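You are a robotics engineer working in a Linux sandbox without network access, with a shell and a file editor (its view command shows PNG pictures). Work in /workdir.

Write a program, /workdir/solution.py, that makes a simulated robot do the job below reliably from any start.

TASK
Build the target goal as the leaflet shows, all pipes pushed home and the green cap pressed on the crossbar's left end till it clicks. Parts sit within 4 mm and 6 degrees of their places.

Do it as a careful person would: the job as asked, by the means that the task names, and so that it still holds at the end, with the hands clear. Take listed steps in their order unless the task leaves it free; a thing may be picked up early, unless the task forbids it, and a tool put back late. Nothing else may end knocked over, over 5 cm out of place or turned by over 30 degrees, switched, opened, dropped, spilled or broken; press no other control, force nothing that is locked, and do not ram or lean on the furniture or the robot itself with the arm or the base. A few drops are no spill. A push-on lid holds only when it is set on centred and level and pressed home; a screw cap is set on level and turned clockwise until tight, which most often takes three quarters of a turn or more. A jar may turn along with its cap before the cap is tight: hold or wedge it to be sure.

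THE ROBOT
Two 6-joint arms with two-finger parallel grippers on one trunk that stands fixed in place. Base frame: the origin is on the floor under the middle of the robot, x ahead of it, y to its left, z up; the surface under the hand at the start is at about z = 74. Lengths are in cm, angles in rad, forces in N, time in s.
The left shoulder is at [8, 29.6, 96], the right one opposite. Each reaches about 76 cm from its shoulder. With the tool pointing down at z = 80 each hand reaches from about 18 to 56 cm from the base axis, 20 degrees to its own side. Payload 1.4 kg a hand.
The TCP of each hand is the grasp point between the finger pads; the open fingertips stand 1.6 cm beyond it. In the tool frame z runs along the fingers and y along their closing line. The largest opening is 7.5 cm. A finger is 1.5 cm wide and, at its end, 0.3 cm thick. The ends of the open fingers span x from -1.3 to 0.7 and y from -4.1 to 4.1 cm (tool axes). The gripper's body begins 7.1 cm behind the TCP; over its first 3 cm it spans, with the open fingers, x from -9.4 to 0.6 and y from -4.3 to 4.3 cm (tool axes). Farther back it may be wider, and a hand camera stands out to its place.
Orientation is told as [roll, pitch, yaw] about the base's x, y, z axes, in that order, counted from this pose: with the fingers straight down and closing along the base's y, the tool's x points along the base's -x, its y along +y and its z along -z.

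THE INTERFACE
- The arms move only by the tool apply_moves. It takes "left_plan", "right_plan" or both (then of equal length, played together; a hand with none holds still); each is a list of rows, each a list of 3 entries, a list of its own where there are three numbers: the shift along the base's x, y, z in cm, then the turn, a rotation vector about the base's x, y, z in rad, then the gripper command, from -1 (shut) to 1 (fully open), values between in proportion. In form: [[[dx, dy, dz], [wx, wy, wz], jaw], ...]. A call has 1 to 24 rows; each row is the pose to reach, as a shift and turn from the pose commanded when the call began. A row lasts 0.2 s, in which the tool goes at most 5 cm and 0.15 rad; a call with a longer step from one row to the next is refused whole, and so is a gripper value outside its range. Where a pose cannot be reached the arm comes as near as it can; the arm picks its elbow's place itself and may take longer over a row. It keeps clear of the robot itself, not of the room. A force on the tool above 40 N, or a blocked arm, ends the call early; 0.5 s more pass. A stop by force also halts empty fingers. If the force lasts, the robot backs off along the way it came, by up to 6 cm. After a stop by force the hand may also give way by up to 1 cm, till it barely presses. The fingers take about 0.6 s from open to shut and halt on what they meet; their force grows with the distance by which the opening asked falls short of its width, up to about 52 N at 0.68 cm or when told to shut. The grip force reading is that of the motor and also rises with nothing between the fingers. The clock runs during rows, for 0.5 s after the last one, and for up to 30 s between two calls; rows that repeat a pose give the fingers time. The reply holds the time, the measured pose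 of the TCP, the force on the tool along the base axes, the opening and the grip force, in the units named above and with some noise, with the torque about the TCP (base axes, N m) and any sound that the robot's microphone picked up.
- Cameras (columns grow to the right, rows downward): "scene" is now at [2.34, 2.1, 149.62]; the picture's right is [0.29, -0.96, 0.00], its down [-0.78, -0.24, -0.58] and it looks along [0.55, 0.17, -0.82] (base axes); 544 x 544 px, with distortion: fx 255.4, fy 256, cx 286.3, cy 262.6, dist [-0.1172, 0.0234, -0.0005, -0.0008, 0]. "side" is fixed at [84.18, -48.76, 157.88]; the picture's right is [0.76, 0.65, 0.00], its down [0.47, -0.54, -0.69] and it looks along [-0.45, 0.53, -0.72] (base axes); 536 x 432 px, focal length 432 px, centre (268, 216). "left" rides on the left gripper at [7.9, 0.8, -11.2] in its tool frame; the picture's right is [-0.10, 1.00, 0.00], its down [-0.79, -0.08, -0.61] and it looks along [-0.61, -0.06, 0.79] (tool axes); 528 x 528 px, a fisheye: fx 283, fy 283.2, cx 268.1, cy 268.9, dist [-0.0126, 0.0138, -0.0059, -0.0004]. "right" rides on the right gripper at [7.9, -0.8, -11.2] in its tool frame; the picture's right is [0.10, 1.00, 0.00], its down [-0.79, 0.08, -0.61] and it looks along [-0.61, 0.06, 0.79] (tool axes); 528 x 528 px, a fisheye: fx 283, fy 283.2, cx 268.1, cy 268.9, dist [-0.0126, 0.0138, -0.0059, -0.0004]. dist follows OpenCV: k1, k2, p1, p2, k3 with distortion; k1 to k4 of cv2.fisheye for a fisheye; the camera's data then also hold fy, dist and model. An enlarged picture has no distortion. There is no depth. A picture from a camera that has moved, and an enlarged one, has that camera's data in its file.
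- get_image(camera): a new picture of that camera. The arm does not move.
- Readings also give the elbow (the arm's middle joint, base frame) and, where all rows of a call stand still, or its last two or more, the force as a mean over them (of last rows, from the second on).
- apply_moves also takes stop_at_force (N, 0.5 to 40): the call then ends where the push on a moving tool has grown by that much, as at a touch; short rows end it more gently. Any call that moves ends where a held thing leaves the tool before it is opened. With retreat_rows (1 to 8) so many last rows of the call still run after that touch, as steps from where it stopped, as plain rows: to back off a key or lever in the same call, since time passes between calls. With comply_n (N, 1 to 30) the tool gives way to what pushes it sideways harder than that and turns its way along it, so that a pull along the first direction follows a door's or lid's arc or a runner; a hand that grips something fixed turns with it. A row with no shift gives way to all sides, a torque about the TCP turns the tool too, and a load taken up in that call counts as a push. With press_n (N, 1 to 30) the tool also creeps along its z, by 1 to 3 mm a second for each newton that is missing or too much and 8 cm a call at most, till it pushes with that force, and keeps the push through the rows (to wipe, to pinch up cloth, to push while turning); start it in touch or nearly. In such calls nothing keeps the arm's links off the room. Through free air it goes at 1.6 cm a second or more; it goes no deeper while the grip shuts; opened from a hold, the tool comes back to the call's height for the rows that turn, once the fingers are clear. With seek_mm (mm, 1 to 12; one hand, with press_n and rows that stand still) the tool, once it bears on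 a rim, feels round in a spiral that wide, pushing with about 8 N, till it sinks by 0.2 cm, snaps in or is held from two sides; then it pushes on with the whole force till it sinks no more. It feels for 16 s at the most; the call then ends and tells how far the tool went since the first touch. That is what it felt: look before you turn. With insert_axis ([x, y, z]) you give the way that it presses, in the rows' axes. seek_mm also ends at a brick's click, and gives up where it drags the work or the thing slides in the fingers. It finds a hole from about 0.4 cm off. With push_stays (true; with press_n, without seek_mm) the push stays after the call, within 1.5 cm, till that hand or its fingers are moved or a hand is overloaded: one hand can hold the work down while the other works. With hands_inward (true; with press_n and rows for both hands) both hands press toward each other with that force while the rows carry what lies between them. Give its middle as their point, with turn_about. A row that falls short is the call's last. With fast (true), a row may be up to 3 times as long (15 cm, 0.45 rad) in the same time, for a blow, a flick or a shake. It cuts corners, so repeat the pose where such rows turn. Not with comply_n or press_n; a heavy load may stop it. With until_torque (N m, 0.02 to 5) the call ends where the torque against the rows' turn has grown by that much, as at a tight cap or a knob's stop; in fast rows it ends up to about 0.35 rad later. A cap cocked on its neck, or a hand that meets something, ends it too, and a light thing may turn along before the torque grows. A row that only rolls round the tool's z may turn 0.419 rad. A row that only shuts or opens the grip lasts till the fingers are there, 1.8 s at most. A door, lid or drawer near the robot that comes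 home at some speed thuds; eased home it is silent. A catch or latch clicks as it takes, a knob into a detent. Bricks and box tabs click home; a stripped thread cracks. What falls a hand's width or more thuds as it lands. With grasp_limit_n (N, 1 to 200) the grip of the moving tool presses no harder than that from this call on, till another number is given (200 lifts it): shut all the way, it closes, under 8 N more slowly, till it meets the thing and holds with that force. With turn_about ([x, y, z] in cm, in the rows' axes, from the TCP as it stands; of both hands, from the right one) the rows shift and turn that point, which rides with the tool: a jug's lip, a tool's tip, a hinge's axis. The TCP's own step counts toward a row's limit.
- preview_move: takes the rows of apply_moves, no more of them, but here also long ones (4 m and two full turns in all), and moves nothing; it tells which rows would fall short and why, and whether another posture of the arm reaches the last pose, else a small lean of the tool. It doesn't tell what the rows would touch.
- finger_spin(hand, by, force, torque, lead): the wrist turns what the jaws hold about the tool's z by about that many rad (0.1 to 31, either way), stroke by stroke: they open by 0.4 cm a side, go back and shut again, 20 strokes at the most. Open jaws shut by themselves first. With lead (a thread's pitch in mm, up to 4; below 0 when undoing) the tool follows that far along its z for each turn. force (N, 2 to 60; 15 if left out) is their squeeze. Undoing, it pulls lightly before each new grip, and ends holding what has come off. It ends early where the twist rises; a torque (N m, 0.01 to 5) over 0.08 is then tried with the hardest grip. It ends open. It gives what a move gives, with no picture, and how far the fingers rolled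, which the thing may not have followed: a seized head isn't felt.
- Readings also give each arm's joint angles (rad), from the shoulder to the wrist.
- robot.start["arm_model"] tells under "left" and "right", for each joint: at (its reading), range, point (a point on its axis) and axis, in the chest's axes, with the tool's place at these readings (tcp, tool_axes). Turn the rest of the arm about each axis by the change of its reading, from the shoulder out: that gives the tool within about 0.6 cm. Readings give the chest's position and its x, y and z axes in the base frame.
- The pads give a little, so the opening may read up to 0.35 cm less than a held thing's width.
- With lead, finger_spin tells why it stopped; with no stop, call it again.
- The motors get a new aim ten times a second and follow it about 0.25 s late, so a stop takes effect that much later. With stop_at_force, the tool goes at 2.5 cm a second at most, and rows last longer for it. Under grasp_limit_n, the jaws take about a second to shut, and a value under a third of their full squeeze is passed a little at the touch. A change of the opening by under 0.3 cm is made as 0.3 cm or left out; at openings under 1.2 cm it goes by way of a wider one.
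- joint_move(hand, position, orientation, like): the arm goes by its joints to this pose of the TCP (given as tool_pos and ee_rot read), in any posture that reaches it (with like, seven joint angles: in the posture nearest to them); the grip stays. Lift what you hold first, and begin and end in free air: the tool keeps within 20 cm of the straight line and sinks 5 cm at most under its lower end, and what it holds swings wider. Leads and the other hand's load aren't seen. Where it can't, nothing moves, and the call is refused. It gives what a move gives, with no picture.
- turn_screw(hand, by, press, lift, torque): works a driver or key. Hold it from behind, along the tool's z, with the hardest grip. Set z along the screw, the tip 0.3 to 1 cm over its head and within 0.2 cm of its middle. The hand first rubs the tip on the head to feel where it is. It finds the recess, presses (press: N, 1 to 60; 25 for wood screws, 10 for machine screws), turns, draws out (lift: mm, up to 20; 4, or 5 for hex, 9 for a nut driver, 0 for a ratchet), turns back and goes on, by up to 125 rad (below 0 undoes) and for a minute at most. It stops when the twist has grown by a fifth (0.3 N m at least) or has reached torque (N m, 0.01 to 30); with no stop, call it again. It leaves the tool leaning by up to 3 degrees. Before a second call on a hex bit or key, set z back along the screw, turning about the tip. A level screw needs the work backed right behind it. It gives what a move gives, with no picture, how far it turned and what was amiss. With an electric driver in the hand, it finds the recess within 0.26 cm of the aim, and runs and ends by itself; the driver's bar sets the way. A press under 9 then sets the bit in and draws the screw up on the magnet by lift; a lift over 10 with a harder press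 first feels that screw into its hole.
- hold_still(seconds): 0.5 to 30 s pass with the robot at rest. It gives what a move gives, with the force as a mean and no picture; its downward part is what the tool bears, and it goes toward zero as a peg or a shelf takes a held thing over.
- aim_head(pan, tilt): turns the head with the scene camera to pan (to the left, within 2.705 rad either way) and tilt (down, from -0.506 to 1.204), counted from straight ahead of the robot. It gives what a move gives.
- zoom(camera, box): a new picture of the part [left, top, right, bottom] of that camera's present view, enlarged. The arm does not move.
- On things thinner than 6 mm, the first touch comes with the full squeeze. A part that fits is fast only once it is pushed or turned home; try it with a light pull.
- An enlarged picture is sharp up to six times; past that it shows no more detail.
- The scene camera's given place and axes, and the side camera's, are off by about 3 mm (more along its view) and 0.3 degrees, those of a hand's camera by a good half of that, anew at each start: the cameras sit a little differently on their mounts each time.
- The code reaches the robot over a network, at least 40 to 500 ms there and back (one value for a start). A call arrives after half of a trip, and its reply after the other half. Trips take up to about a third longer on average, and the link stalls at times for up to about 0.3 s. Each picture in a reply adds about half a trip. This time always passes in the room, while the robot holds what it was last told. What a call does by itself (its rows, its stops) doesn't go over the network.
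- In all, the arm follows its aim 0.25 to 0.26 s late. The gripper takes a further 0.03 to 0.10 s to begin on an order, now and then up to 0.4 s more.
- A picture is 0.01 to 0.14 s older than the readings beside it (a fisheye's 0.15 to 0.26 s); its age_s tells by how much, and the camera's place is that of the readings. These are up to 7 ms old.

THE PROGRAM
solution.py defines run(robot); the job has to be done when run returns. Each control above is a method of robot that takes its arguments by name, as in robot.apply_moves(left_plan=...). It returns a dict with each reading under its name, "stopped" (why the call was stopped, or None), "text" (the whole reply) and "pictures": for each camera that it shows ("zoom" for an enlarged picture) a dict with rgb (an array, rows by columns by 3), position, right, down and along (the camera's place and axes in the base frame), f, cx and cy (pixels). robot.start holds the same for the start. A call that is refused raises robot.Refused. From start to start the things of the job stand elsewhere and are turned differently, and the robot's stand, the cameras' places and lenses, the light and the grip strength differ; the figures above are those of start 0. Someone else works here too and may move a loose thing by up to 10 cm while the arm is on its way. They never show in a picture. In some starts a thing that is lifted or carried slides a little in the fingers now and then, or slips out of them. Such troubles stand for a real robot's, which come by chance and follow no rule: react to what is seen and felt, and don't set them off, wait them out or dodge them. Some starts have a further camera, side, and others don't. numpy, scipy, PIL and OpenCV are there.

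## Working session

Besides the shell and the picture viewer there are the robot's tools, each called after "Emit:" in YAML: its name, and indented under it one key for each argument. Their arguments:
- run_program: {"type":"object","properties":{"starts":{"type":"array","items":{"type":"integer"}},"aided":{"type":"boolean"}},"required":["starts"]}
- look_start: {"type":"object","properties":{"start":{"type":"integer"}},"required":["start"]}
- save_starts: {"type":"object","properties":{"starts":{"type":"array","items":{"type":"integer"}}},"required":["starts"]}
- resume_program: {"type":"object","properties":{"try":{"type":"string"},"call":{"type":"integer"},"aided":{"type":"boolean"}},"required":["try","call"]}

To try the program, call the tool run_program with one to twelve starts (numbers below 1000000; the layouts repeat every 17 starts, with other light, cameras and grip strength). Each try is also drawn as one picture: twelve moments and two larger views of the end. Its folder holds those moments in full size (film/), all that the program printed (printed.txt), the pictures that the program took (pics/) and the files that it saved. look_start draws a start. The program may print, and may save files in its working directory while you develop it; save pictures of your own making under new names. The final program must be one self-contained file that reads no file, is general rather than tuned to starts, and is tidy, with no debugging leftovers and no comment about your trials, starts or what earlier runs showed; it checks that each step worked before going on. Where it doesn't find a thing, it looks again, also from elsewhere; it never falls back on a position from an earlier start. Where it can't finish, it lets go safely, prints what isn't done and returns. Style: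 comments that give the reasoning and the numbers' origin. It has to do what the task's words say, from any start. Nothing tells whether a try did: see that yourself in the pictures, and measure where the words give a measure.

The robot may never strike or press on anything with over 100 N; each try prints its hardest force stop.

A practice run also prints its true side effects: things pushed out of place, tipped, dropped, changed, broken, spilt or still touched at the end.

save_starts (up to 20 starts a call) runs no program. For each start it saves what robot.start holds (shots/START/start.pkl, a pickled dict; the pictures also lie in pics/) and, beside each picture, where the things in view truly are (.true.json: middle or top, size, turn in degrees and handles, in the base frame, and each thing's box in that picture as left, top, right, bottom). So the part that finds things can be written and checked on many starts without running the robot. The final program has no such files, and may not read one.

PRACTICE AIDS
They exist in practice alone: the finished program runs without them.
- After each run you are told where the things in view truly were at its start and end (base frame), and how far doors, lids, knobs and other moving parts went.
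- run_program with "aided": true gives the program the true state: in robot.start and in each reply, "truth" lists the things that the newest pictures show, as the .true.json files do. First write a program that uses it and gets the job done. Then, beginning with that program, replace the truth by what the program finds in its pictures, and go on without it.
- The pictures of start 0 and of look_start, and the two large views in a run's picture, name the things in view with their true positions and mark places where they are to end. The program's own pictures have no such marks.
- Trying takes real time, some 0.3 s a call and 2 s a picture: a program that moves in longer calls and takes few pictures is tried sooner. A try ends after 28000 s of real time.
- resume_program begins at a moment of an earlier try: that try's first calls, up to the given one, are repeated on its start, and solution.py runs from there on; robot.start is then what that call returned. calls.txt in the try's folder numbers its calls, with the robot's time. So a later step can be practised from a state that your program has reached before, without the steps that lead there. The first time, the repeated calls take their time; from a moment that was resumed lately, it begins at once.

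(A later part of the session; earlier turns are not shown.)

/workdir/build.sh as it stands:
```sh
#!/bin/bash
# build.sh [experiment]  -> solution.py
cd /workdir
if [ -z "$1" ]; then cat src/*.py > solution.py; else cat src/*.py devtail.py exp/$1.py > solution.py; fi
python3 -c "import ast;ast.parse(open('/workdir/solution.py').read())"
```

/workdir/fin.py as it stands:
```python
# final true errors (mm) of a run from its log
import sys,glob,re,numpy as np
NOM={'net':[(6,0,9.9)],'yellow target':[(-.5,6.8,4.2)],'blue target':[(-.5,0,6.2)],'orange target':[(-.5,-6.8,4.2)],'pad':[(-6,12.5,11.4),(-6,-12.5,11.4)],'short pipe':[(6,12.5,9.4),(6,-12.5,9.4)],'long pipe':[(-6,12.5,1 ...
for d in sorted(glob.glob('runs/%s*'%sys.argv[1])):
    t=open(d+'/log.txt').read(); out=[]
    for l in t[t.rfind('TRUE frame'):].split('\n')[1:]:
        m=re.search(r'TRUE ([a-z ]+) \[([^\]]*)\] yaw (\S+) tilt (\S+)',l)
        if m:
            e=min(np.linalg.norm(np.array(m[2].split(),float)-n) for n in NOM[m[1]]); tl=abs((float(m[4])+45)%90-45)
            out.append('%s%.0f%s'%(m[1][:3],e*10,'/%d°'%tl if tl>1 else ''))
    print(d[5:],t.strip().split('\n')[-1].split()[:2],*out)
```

```bash
cd /workdir && cat src/50_arm.py devtail.py && ./build.sh f1
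```

```text
# ======================================================================================
# The arms. Each joint is a soft spring with dry friction, so the program keeps its own
# account of the joint angles that it has commanded, and leads each joint by its friction.
# ======================================================================================

STIFFNESS = np.array([80, 80, 80, 10, 10, 10.0])     # N m per rad, from pushes on the table
# Friction makes a moving joint trail its command: rad at no load, and more per N m of weight.
FRICTION = np.array([[8.9, 7.5, 8.0, 12.7, 15.0, 16.0], [0, 1.75, 1.32, 8.5, 20, 0]]) / 1000
DROOP = np.array([0, -0.31, -0.39, -0.8, -10, 0]) / 1000     # rad per N m, whichever way it goes
SCATTER = np.array([2.1, 3.4, 5.0, 3.6, 2.4, 2.5]) / 1000   # of where a moved joint comes to rest
PLAY = np.array([0.145, 0.045, 0.01, 0.055, 0.075, 0.065]) * DEG   # between motor and link
LEVERS = np.array([45, 45, 35, 24, 20, 12.0])        # about how far a rad moves the hand
WANDER = sigmas(0.07, 0.12 * DEG)    # what the model of an arm's errors leaves unexplained
FULL_OPENING = 7.5


class Setback(Exception):
    """A move or step did not work out; it may on another try."""


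class Arm(Chain):
    """Where a hand truly is. `value` holds the arm's errors, which the filter learns: a small
    motion each of base and tool, and for each joint an offset, a gain, its sag and its play."""

    def __init__(self, belief, start, name):
        model = start["arm_model"][name]
        super().__init__(model, np.array(start["chest position"]))
        self.belief, self.name = belief, name
        self.command = self.motors = self.at_start = np.array(model["at"])[JOINTS]
        self.adrift = False              # a stop has changed the command to something unknown
        self.slack = np.zeros(6)         # where each motor is in its play, from -1 to 1
        self.sticking = np.zeros((2, 6))     # friction met lately beyond the model's, down and up
        self.value = np.vstack([np.zeros((5, 6)), -PLAY])
        self.slot = belief.add(self, np.r_[sigmas(0.4, 0.012), sigmas(0.3, 0.02),
                                           np.repeat([0.03, 0.008, 0.004, 0.0005], 6)])
        self.hand = Node(belief, np.eye(4), WANDER, self)
        mount = inv(self.forward(self.motors)) @ camera_pose(start["pictures"][name])
        self.camera = Node(belief, mount, sigmas(0.17, 0.17 * DEG), self.hand)
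        self.palm = palm_shape(mount)
        self.palm_skin = skin_of(self.palm, 2.5)
        self.outline = np.vstack([self.palm[0].corners, self.palm[-1].b, 1.6 * Z])
        self.jaw = FULL_OPENING          # the opening asked for
        self.part, self.width = None, 0.0    # what it holds, and how wide that is
        self.anchor = self.motors        # the posture in which it took hold
        self._pose = None, None
        self.read(start)

    @staticmethod
    def moved(value, step):
        return value + step.reshape(6, 6)

    def causes(self, q, slack):
        return np.array([np.ones(6), q - self.at_start, self.weight(q), slack])

    def read(self, reply):
        motors = np.array(reply[self.name + "_joint angles"])[JOINTS]
        change, self.motors = motors - self.motors, motors
        self.slack = np.clip(self.slack + change / PLAY, -1, 1)
        self.present_causes = self.causes(motors, self.slack)
        self.opening = reply[self.name + "_opening"]
        self.force = np.array(reply.get(self.name + "_mean force", reply[self.name + "_force"]))
        if change.any():
            self.hand.fade(np.exp(-0.04 - 2 * norm(change)), WANDER)
            self.sticking *= np.exp(-2 * norm(change))

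    @property
    def q(self):
        """The true angles of the links."""
        return self.motors + np.sum(self.present_causes * self.value[2:], axis=0)

    def motors_for(self, q, slack):
        return q - np.sum(self.causes(q + self.motors - self.q, slack) * self.value[2:], axis=0)

    def _errors(self):
        base, tool = self.value[:2]
        return shift(base[:3]) @ turn(base[3:], self.base), pose(tool[:3], rot(tool[3:]))

    @property
    def pose(self):
        key = self.value.tobytes() + self.present_causes.tobytes()
        if self._pose[0] != key:
            base, tool = self._errors()
            self._pose = key, base @ self.forward(self.q) @ tool
        return self._pose[1]

    def tool_at(self, q):
        base, tool = self._errors()
        return base @ self.forward(q) @ tool @ self.hand.value

    def posture_for(self, T):
        base, tool = self._errors()
        return self.inverse(inv(base) @ T @ inv(tool @ self.hand.value))

    def twists(self, q, about):
        """Shift of a point of the hand, and its turn, per turn of each joint."""
        _, points, axes = self.links(q)
        return np.concatenate([np.cross(axes, about - points), axes], -1).swapaxes(-1, -2)

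    def motion(self):
        G, twists = np.zeros((6, len(self.belief.P))), self.twists(self.q, np.zeros(3))
        G[:, self.slot] = np.hstack([adjoint(shift(self.base)), adjoint(self.pose),
                                     *(twists * cause for cause in self.present_causes)])
        return G

    def bodies(self, q=None):
        """The gripper and the limbs, each as a pose and solids."""
        q = self.q if q is None else q
        limbs = [Tube(a - unit(b - a) * r * 0.8, b + unit(b - a) * r * 0.8, r) for a, b, r in self.limbs(q)]
        return [(self.tool_at(q), self.palm + fingers_shape(round(self.opening, 1))), (np.eye(4), limbs)]

    def holds(self):
        """Whether the fingers have stopped at the width of the part; the pads give a little."""
        return abs(self.opening + 0.1 - self.width) < 0.45

    def aim(self, motors, way=0):
        """The command that takes joints to these readings going up (1) or down (-1), or holds them (0)."""
        weight = self.weight(motors)
        friction = FRICTION[0] + FRICTION[1] * np.abs(weight) + np.where(way < 0, *self.sticking)
        return motors + DROOP * weight + way * friction

    def strain(self, q, force, at):
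        """What to add to the commands so that the hand pushes with this force at a point."""
        return force @ self.twists(q, at)[..., :3, :] / 100 / STIFFNESS

    def strength(self, q, way, at):
        """The hardest push (N) at a point. The robot takes an arm for blocked, and stops it, once
        its command lies much more than 22 cm or 0.62 rad ahead of it."""
        lead = np.sum(self.twists(q, self.forward(q)[..., None, :3, 3]) * self.strain(q, way, at)[..., None, :], -1)
        return 1 / np.maximum(norm(lead[..., :3], axis=-1) / 22, norm(lead[..., 3:], axis=-1) / 0.62)


class Rig:
    """The robot: both arms, and the calls that move them."""

    def __init__(self, robot):
        self.robot, self.belief = robot, Belief()
        self.left, self.right = self.arms = [Arm(self.belief, robot.start, n) for n in ("left", "right")]
        self.setbacks, self.clicked = 0, False       # in the present step

    def other(self, arm):
        return self.right if arm is self.left else self.left

    def read(self, reply):
        for arm in self.arms:
            arm.read(reply)
        self.clicked |= any(sound in reply["text"] for sound in ("click", "snap"))
        return reply

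    def send(self, commands, **options):
        """Plays joint commands, equally many for each arm named, as rows of tool poses."""
        for arm in commands:
            if arm.adrift:
                self.resync(arm)
        plans = {arm: np.vstack([arm.command, rows]) for arm, rows in commands.items()}
        steps = [[gap(A, B) for A, B in itertools.pairwise(arm.forward(rows))] for arm, rows in plans.items()]
        pieces = (np.array(steps) / (4.4, 0.13)).max(axis=(0, 2)).astype(int) + 1   # a row's limits
        for arm, rows in plans.items():
            plans[arm] = np.vstack([np.linspace(a, b, n + 1)[1:] for a, b, n in zip(rows, rows[1:], pieces)])
        for done in range(0, pieces.sum(), 24):
            arguments = {}
            for arm, rows in plans.items():
                start, rows = arm.forward(arm.command), rows[done:done + 24]
                arguments[arm.name + "_plan"] = [
                    [(T[:3, 3] - start[:3, 3]).tolist(), rotvec(T[:3, :3] @ start[:3, :3].T).tolist(),
                     float(2 * arm.jaw / FULL_OPENING - 1)] for T in arm.forward(rows)]
                arm.command = rows[-1]
            reply = self.read(self.robot.apply_moves(**arguments, **options))
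            if reply["stopped"] or "out of reach" in reply["text"]:
                for arm in plans:
                    arm.command, arm.adrift = arm.motors, True
                raise Setback(reply["stopped"] or "the arm fell short")

    def follow(self, arm, postures):
        """Moves through link postures, a row each, and leaves the joints without strain."""
        postures = np.atleast_2d(postures)
        steps = np.diff(np.vstack([arm.q, postures]), axis=0)
        ways = np.sign(steps) * (np.abs(steps) > 1e-4)
        slack, rows = arm.slack, [arm.aim(arm.motors, 0.7 * ways[0])]
        for q, way in zip(postures, ways):
            slack = np.where(way == 0, slack, way)
            motors = arm.motors_for(q, slack)
            rows.append(arm.aim(motors, way))
        before = arm.motors
        self.send({arm: rows + [rows[-1], arm.aim(motors)]})
        # A joint that stuck, or fell short by more than chance, is led farther next time.
        short = (motors - arm.motors) * way
        short *= np.abs(short) / (np.abs(short) + 2 * SCATTER) + 0.5 * (np.abs(arm.motors - before) < 0.0015)
        arm.sticking = np.clip(arm.sticking + short * [way < 0, way > 0], -FRICTION[0], 2 * FRICTION[0])

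    def glide(self, arm, goal, step=1.5):
        """Moves the tool along a straight line, or as good as straight, by `step` a row."""
        start = arm.hand.pose
        length, angle = gap(start, goal)
        n = int(max(length / step, angle / 0.08)) + 1
        line = np.array([between(start, goal, (k + 1) / n) for k in range(n)])
        postures = np.clip(arm.posture_for(line), arm.low + 0.04, arm.high - 0.04)
        if (np.array(list(map(gap, arm.tool_at(postures), line))) > (0.8, 0.06)).any():
            raise Setback("a straight move is out of reach")
        self.follow(arm, postures)

    def grip(self, arm, opening, squeeze=200):
        arm.jaw = min(opening, FULL_OPENING)
        self.send({arm: [arm.aim(arm.motors)] * 5}, grasp_limit_n=squeeze)

    def resync(self, arm):
        """Makes the command known again after a stop: joint_move sets it outright."""
        T = arm.forward(arm.motors)
        angles = Rotation.from_matrix(T[:3, :3] @ DOWN).as_euler("xyz")
        like = np.insert(arm.motors, 2, 0)
        command = arm.motors
        self.read(self.robot.joint_move(hand=arm.name, position=T[:3, 3].tolist(),
                                        orientation=angles.tolist(), like=like.tolist()))
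        arm.command, arm.adrift = command, False


# ---------------------------------------------------------------- development only
import pickle,sys,os,time,types,io,glob,traceback,shutil
from PIL import Image
np.set_printoptions(precision=2,suppress=True,linewidth=200)
_G=globals()
class _P(pickle.Pickler):
    def persistent_id(s,o):
        if isinstance(o,type) and _G.get(o.__name__) is o: return o.__name__
        if isinstance(o,Tap): return 'TAP'
def _load(f,tap):
    u=pickle.Unpickler(open(f,'rb')); u.persistent_load=lambda n: tap if n=='TAP' else _G[n]; return u.load()
_LOG=[None];_T0=time.time()
def log(*a):
    if _LOG[0] is None: _LOG[0]=open('log.txt','w')
    print('%4d'%(time.time()-_T0),'#%d'%Tap.n,*a,file=_LOG[0],flush=True)
class Tap:
    n=0
    def __init__(s,r): s.r=r; s.start=r.start; s.Refused=r.Refused; s.calls=[]; s.truth={}
    def __getattr__(s,name):
        def f(**k):
            t=time.time(); r=getattr(s.r,name)(**k); Tap.n+=1
            d=dict(r); d['pictures']={a:{x:y for x,y in v.items() if x!='rgb'} for a,v in r.get('pictures',{}).items()}
            s.calls.append((Tap.n,name,k,d,time.time()-t)); s.last=r
            odd=[l for l in r['text'].split('\n')[1:] if not l.startswith(('left_','right_','chest','head','left joints','right joints','stops so far'))]
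            if name not in('zoom','get_image') and (odd or r['stopped']): log('  REPLY',odd,r['stopped'])
            return r
        return f
def checkpoint(job,tag):
    _P(open('cp_%04d.pkl'%Tap.n,'wb')).dump((job,Tap.n,tag)); log('CHECKPOINT',tag)
def overlay(view,sets,k=1):
    im=np.ascontiguousarray(np.clip(view.rgb,0,255).astype(np.uint8))
    for e in sets:
        if not len(e): continue
        off,w=e.match(2.5)
        for p,o,ww in zip(e.uv,off,w):
            cv2.circle(im,tuple(np.round(p*8).astype(int).tolist()),6,(0,255,0) if ww>0 and abs(o)<1.2 else (255,0,255),-1,cv2.LINE_AA,3)
    return im
def wrap(cls,name,before=None,after=None):
    if not hasattr(cls,name): return
    f=getattr(cls,name)
    def g(s,*a,**k):
        c=before(s,*a,**k) if before else None
        t=time.time(); r=f(s,*a,**k)
        if after: after(s,r,c,time.time()-t,*a,**k)
        return r
    setattr(cls,name,g)
def _refit(s,r,c,dt,views,parts,*a,**k):
    if QUIET[0] or not r: return
    cams=[[n for n,c in s.cameras.items() if c is v.camera][0] for v in views]
    log('  view',*['%s%d'%(c[0],v.f[0]) for c,v in zip(cams,views)],'n%d'%(NS[0]-c),' '.join('%s:%d/%d'%(p.name.replace(' ','')[:6],v[0]*100,v[1]*100) for p,v in r.items()))
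    for view in views:
        b=s.blockers(view.camera)
        if len(parts)==1 or view.f[0]<300 or cams[0]=='scene': Image.fromarray(overlay(view,[Edges(view,p,[x[1:] for x in b if x[0] is not p]) for p in s.known if view.shows(view.pixels(apply(p.pose,p.skin))).any()])).save('ov_%04d.jpg'%view.n,quality=88)
NS=[0]
wrap(Room,'study',before=lambda *a:NS.__setitem__(0,NS[0]+1))
wrap(Room,'refit',before=lambda *a:NS[0],after=_refit)
wrap(Room,'snap',after=lambda s,r,*a,**k:setattr(r,'n',Tap.n))
QUIET=[0]
def _sb(s,part,*a): QUIET[0]=1; SC.clear()
def _sa(s,r,c,dt,part,*a): QUIET[0]=0; log('search',part.name,part.known,part.centre,'z',part.pose[:3,2],np.array(SC),'%.0fs'%dt)
SC=[]
wrap(Room,'search',_sb,_sa); wrap(Room,'suppose',after=lambda s,r,*a:SC.append(r))
wrap(Part,'lose',before=lambda s:log('LOST',s.name,s.centre))
def _sbinit(s,*a): log('SETBACK',*a); SB.append(Tap.n); Exception.__init__(s,*a)
Setback.__init__=_sbinit
def gname(g):
    R=g.tool[:3,:3]; return 'at%s z%s x%s w%.1f'%(g.tool[:3,3].round(1),R[:,2].round(1),R[:,0].round(1),g.width)
def _route(s,r,c,dt,part,*a):
    log('route',part.name,part.centre,r[0],r[1].name if r[0]=='pick' else '',gname(r[2]) if r[0] in('pick','pass') else '','%.1fs'%dt)
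wrap(Planner,'route',after=_route)
MOVES=[]
def _follow(s,r,c,dt,arm,post,*a,**k):
    post=np.atleast_2d(post); e=arm.q-post[-1]; MOVES.append((arm.name,c,post,arm.q,arm.motors,arm.weight(arm.q),Tap.n))
    log('  move',arm.name,len(post),arm.hand.pose[:3,3],'err',arm.hand.pose[:3,3]-arm.tool_at(post[-1])[:3,3],'dq',((post[-1]-c[0])*1e3).round().astype(int),'e',(e*1e3).round().astype(int),'F',arm.force.round(0))
wrap(Rig,'follow',before=lambda s,arm,*a,**k:(arm.q,arm.motors,arm.slack),after=_follow)
wrap(Rig,'grip',after=lambda s,r,c,dt,arm,*a,**k:log('  grip',arm.name,a,arm.opening,s.robot.last[arm.name+'_grip_force']))
def from_truth(job,truth):
    names={'goal frame':'frame','post pad':'pad','tee fitting':'tee','slip cap':'black cap','net panel':'net'}
    for t in truth:
        n=names.get(t['name'],t['name']);c=np.array(t['centre']);R=rot(Z*(t['yaw']+90)*DEG)
        T=pose(c,R@rot(-Y*90*DEG))@shift(-Z*t['size'][2]/2) if t['tilt']>45 else pose((c[0],c[1],t['foot_top_z'][0]),R)
        p=[p for p in job.parts if p.name==n and not p.known][0]
        p.place(T);p.loosen((.1,.1,.03),(.001,.001,.5*DEG),shift(c));p.known=True
    job.note_stands()
def side(job,point,half=14):
    c=job.robot.start['pictures'].get('side')
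    if c is None: return
    l=apply(inv(camera_pose(c)),point); u,v=Lens(c).project(l[None])[0]; h=int(half*c['f']/l[2]); u=int(np.clip(u,h,536-h));v=int(np.clip(v,h,432-h))
    Image.fromarray(job.robot.zoom(camera='side',box=[u-h,v-h,u+h,v+h])['pictures']['zoom']['rgb']).save('ov_%04d.jpg'%Tap.n)
def finish(job):
    try: job.persist(job.stand_back)
    except Exception: log(traceback.format_exc())
    m=job.missing(); truth_report(job); log('DONE',m); print('missing',m,'setbacks',SB)
SB=[]
def run(robot):
    tap=Tap(robot)
    try:
        shutil.copy('/workdir/solution.py','solution_used.py')
        if robot.start.get('clock',1)>0:
            job,Tap.n,tag=_load(open('/workdir/resume.txt').read().strip(),tap)
            tap.start=pickle.load(open(os.path.dirname(open('/workdir/resume.txt').read().strip())+'/start.pkl','rb'))
        else: job,tag=None,None
        pickle.dump(tap.start,open('start.pkl','wb'))
        experiment(tap,job,tag)
    except Exception: log(traceback.format_exc()); print(traceback.format_exc()[-150:])
    finally: pickle.dump((tap.calls,MOVES),open('calls.pkl','wb'))
def _watch(s,r,c,dt,part,seat,*a,**k):
    o=seat.offset(part); log('OFFSET',o[0],o[1]/DEG,'gates',seat.depth,'doubt',part.doubt(part.pose,seat.hosts[0])*sigmas(1,1/DEG))
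wrap(Worker,'watch',after=_watch)
def _press(s,r,c,dt,part,seat,force,*a,**k):
    o=seat.offset(part); log('  press',force,'F',part.holder.force.round(1),o[0],o[1]/DEG,part.holder.opening)
wrap(Worker,'press',after=_press)
def truth_report(job):
    """believed against true places, frame axes"""
    t=job.robot.last.get('truth')
    if not t: return
    names={'goal frame':'frame','post pad':'pad','tee fitting':'tee','slip cap':'black cap','net panel':'net'}
    fr=[x for x in t if x['name']=='goal frame']
    if not fr: return
    c=np.array(fr[0]['centre']); F=pose((c[0],c[1],74),rot(Z*(fr[0]['yaw']+90)*DEG))
    log('TRUE frame',c,fr[0]['yaw'],fr[0]['tilt'],'believed',job.frame.pose[:3,3])
    for p in job.parts[2:]:
        if p.fitted:
            xs=[x for x in t if names.get(x['name'],x['name'])==p.name]
            if xs:
                x=min(xs,key=lambda x:norm(np.array(x['centre'])-p.centre))
                log('TRUE',p.name,apply(inv(F),x['centre']),'yaw %.1f tilt %.1f'%(x['yaw']-fr[0]['yaw'],x['tilt']),np.array(x['foot_top_z'])-74,'believed',apply(inv(job.frame.pose),p.centre),rotvec((inv(job.frame.pose)@p.pose)[:3,:3])/DEG)
wrap(Worker,'inspect',after=lambda s,r,c,dt,part,seat,*a:log('END',seat.offset(part)[0],seat.offset(part)[1]/DEG))
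wrap(Worker,'gauge',after=lambda s,r,c,dt,top:log('GAUGE',top.name,r))
```

Emit:
run_program:
  starts: [80,49,38,43]
  aided: true

```text
start 80: the program ran to its end; ended at 2208 s after 1153 calls; force stops 0; side effects: none; picture: runs/022_start80/film.png
truly, at the start (base frame, cm): goal frame middle [53.6, 9.9, 76.9], turned -104.0 degrees; long pipe middle [36.5, 38.0, 76.9], turned -89.0 degrees; short pipe middle [55.0, 38.2, 76.9], turned -89.0 degrees; post pad middle [42.7, 57.4, 79.5], turned -167.0 degrees; tee fitting middle [31.8, -13.0, 77.3], turned -90.0 degrees; slip cap middle [45.7, -13.9, 75.7], turned 87.0 degrees; long pipe middle [36.6, 32.5, 76.9], turned -89.0 degrees; short pipe middle [55.1, 32.7, 76.9], turned -89.0 degrees; post pad middle [50.2, 57.1, 79.5], turned 171.0 degrees; tee fitting middle [39.3, -13.0, 77.3], turned -90.0 degrees; slip cap middle [52.3, -13.0, 75.7], turned -90.0 degrees; net panel middle [44.8, -28.5, 78.6], turned 0.0 degrees; yellow target middle [44.8, -21.5, 78.4], turned -90.0 degrees; blue target middle [54.8, -21.5, 80.4], turned -90.0 degrees; orange target middle [34.8, -21.5, 78.4], turned -90.0 degrees; crossbar middle [45.0, 43.5, 76.9], turned -89.0 degrees
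truly, at the end (base frame, cm): goal frame middle [53.3, 10.1, 76.9], turned -103.0 degrees; long pipe middle [44.7, -0.7, 85.4], turned 128.0 degrees; short pipe middle [56.3, -3.4, 83.4], turned -159.0 degrees; post pad middle [44.7, -0.8, 85.4], turned 124.0 degrees; tee fitting middle [44.7, -0.7, 94.2], turned -103.0 degrees; slip cap middle [56.4, -3.4, 89.2], turned 114.0 degrees; long pipe middle [50.2, 23.7, 85.4], turned 19.0 degrees; short pipe middle [61.9, 21.0, 83.4], turned 103.0 degrees; post pad middle [50.2, 23.7, 85.4], turned 146.0 degrees; tee fitting middle [50.2, 23.7, 94.2], turned -102.0 degrees; slip cap middle [61.9, 21.0, 89.2], turned -113.0 degrees; net panel middle [59.1, 8.8, 83.9], turned 77.0 degrees; yellow target middle [54.3, 16.9, 78.2], turned -102.0 degrees; blue target middle [52.7, 10.2, 80.2], turned -103.0 degrees; orange target middle [51.3, 3.6, 78.2], turned -103.0 degrees; crossbar middle [47.4, 11.4, 95.3], turned 167.0 degrees
missing [] setbacks [107, 144, 176, 205, 235]

start 49: the program ran to its end; ended at 1458 s after 662 calls; force stops 0; side effects: none; picture: runs/022_start49/film.png
truly, at the start (base frame, cm): goal frame middle [44.0, -4.6, 76.9], turned -102.0 degrees; long pipe middle [26.3, 22.6, 76.9], turned -90.0 degrees; short pipe middle [44.8, 22.6, 76.9], turned -90.0 degrees; post pad middle [39.5, 40.4, 79.5], turned -161.0 degrees; tee fitting middle [21.8, -28.0, 77.3], turned -90.0 degrees; slip cap middle [36.3, -28.0, 75.7], turned -90.0 degrees; long pipe middle [26.3, 17.1, 76.9], turned -90.0 degrees; short pipe middle [44.8, 17.1, 76.9], turned -90.0 degrees; post pad middle [41.8, 33.5, 80.1], turned -90.0 degrees; tee fitting middle [29.3, -28.0, 77.3], turned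 -90.0 degrees; slip cap middle [42.3, -28.0, 75.7], turned -90.0 degrees; net panel middle [38.5, -52.9, 78.0], turned 1.0 degrees; yellow target middle [34.8, -36.5, 78.4], turned -90.0 degrees; blue target middle [44.8, -36.5, 80.4], turned -90.0 degrees; orange target middle [24.8, -36.5, 78.4], turned -90.0 degrees; crossbar middle [34.8, 28.1, 76.9], turned -90.0 degrees
truly, at the end (base frame, cm): goal frame middle [44.0, -4.6, 76.9], turned -102.0 degrees; long pipe middle [35.5, -15.5, 85.4], turned 161.0 degrees; short pipe middle [47.2, -18.1, 83.4], turned 66.0 degrees; post pad middle [35.6, -15.6, 85.4], turned 76.0 degrees; tee fitting middle [21.8, -28.0, 77.3], turned -90.0 degrees; slip cap middle [47.2, -18.1, 89.2], turned -47.0 degrees; long pipe middle [40.8, 8.9, 85.4], turned -169.0 degrees; short pipe middle [52.5, 6.3, 83.4], turned 143.0 degrees; post pad middle [40.9, 8.9, 85.4], turned -92.0 degrees; tee fitting middle [32.4, -34.9, 77.3], turned -90.0 degrees; slip cap middle [52.5, 6.4, 89.2], turned 3.0 degrees; net panel middle [49.8, -5.9, 83.9], turned 78.0 degrees; yellow target middle [44.9, 2.2, 78.2], turned 78.0 degrees; blue target middle [43.5, -4.5, 80.2], turned -102.0 degrees; orange target middle [42.1, -11.2, 78.2], turned 77.0 degrees; crossbar middle [34.8, 28.2, 76.9], turned -90.0 degrees
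GAVE UP no way to bring the tee to its place
missing ['crossbar', 'tee', 'tee', 'green cap'] setbacks [651, 657, 658, 659, 660, 661]

start 38: the program ran to its end; ended at 1884 s after 978 calls; force stops 0; side effects: none; picture: runs/022_start38/film.png
truly, at the start (base frame, cm): goal frame middle [43.9, -10.4, 76.9], turned -94.0 degrees; long pipe middle [30.8, 16.4, 76.9], turned -87.0 degrees; short pipe middle [49.3, 17.2, 76.9], turned -87.0 degrees; post pad middle [52.3, 36.9, 79.5], turned 70.0 degrees; tee fitting middle [26.8, -33.0, 77.3], turned -90.0 degrees; slip cap middle [41.3, -33.0, 75.7], turned -90.0 degrees; long pipe middle [31.1, 10.9, 76.9], turned -87.0 degrees; short pipe middle [49.6, 11.7, 76.9], turned -87.0 degrees; post pad middle [48.5, 28.7, 80.1], turned -15.0 degrees; tee fitting middle [34.3, -33.0, 77.3], turned -90.0 degrees; slip cap middle [47.3, -33.0, 75.7], turned -90.0 degrees; net panel middle [44.3, -56.6, 78.0], turned -5.0 degrees; yellow target middle [39.8, -41.5, 78.4], turned -90.0 degrees; blue target middle [49.8, -41.5, 80.4], turned -90.0 degrees; orange target middle [29.8, -41.5, 78.4], turned -90.0 degrees; crossbar middle [39.1, 22.3, 76.9], turned -87.0 degrees
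truly, at the end (base frame, cm): goal frame middle [43.8, -10.4, 76.9], turned -94.0 degrees; long pipe middle [37.1, -22.3, 85.4], turned -140.0 degrees; short pipe middle [49.0, -23.2, 83.4], turned 58.0 degrees; post pad middle [37.0, -22.3, 85.4], turned -13.0 degrees; tee fitting middle [37.1, -22.1, 94.2], turned 87.0 degrees; slip cap middle [49.1, -23.2, 89.2], turned -48.0 degrees; long pipe middle [38.6, 2.5, 85.4], turned -20.0 degrees; short pipe middle [50.6, 1.7, 83.4], turned 136.0 degrees; post pad middle [38.7, 2.5, 85.4], turned -44.0 degrees; tee fitting middle [38.5, 2.6, 94.2], turned -93.0 degrees; slip cap middle [50.6, 1.7, 89.2], turned -78.0 degrees; net panel middle [49.8, -10.8, 83.9], turned 87.0 degrees; yellow target middle [43.7, -3.6, 78.2], turned -94.0 degrees; blue target middle [43.3, -10.4, 80.2], turned -94.0 degrees; orange target middle [42.9, -17.2, 78.2], turned 86.0 degrees; crossbar middle [37.8, -9.8, 95.3], turned -3.0 degrees
missing [] setbacks [910]

start 43: the program ran to its end; ended at 2040 s after 1172 calls; force stops 0; side effects: none; picture: runs/022_start43/film.png
truly, at the start (base frame, cm): goal frame middle [55.1, -5.2, 76.9], turned -89.0 degrees; long pipe middle [42.9, 21.9, 76.9], turned -92.0 degrees; short pipe middle [61.4, 21.4, 76.9], turned -92.0 degrees; post pad middle [38.1, 32.9, 80.1], turned -110.0 degrees; tee fitting middle [36.8, -28.0, 77.3], turned -90.0 degrees; slip cap middle [52.6, -27.5, 75.7], turned -78.0 degrees; long pipe middle [42.8, 16.5, 76.9], turned -92.0 degrees; short pipe middle [61.2, 15.9, 76.9], turned -92.0 degrees; post pad middle [59.1, 40.7, 79.5], turned -88.0 degrees; tee fitting middle [44.3, -28.0, 77.3], turned -90.0 degrees; slip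 cap middle [54.2, -32.5, 75.7], turned -68.0 degrees; net panel middle [49.8, -43.5, 78.6], turned 0.0 degrees; yellow target middle [49.8, -36.5, 78.4], turned -90.0 degrees; blue target middle [59.8, -36.5, 80.4], turned -90.0 degrees; orange target middle [39.8, -36.5, 78.4], turned -90.0 degrees; crossbar middle [51.6, 27.2, 76.9], turned -92.0 degrees
truly, at the end (base frame, cm): goal frame middle [55.1, -5.2, 76.9], turned -89.0 degrees; long pipe middle [49.2, -17.7, 85.4], turned 70.0 degrees; short pipe middle [61.2, -17.6, 83.4], turned 173.0 degrees; post pad middle [48.9, 7.3, 85.4], turned 162.0 degrees; tee fitting middle [49.2, -17.5, 94.2], turned -89.0 degrees; slip cap middle [60.9, 7.4, 89.2], turned -44.0 degrees; long pipe middle [48.8, 7.3, 85.4], turned 142.0 degrees; short pipe middle [60.9, 7.4, 83.4], turned -152.0 degrees; post pad middle [49.3, -17.7, 85.4], turned -149.0 degrees; tee fitting middle [48.7, 7.3, 94.2], turned -89.0 degrees; slip cap middle [61.3, -17.6, 89.2], turned 9.0 degrees; net panel middle [61.0, -5.2, 83.9], turned 91.0 degrees; yellow target middle [54.5, 1.6, 78.2], turned -89.0 degrees; blue target middle [54.5, -5.3, 80.2], turned -90.0 degrees; orange target middle [54.6, -12.0, 78.2], turned -89.0 degrees; crossbar middle [48.9, -5.2, 95.3], turned -179.0 degrees
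missing [] setbacks [924, 1058]
```

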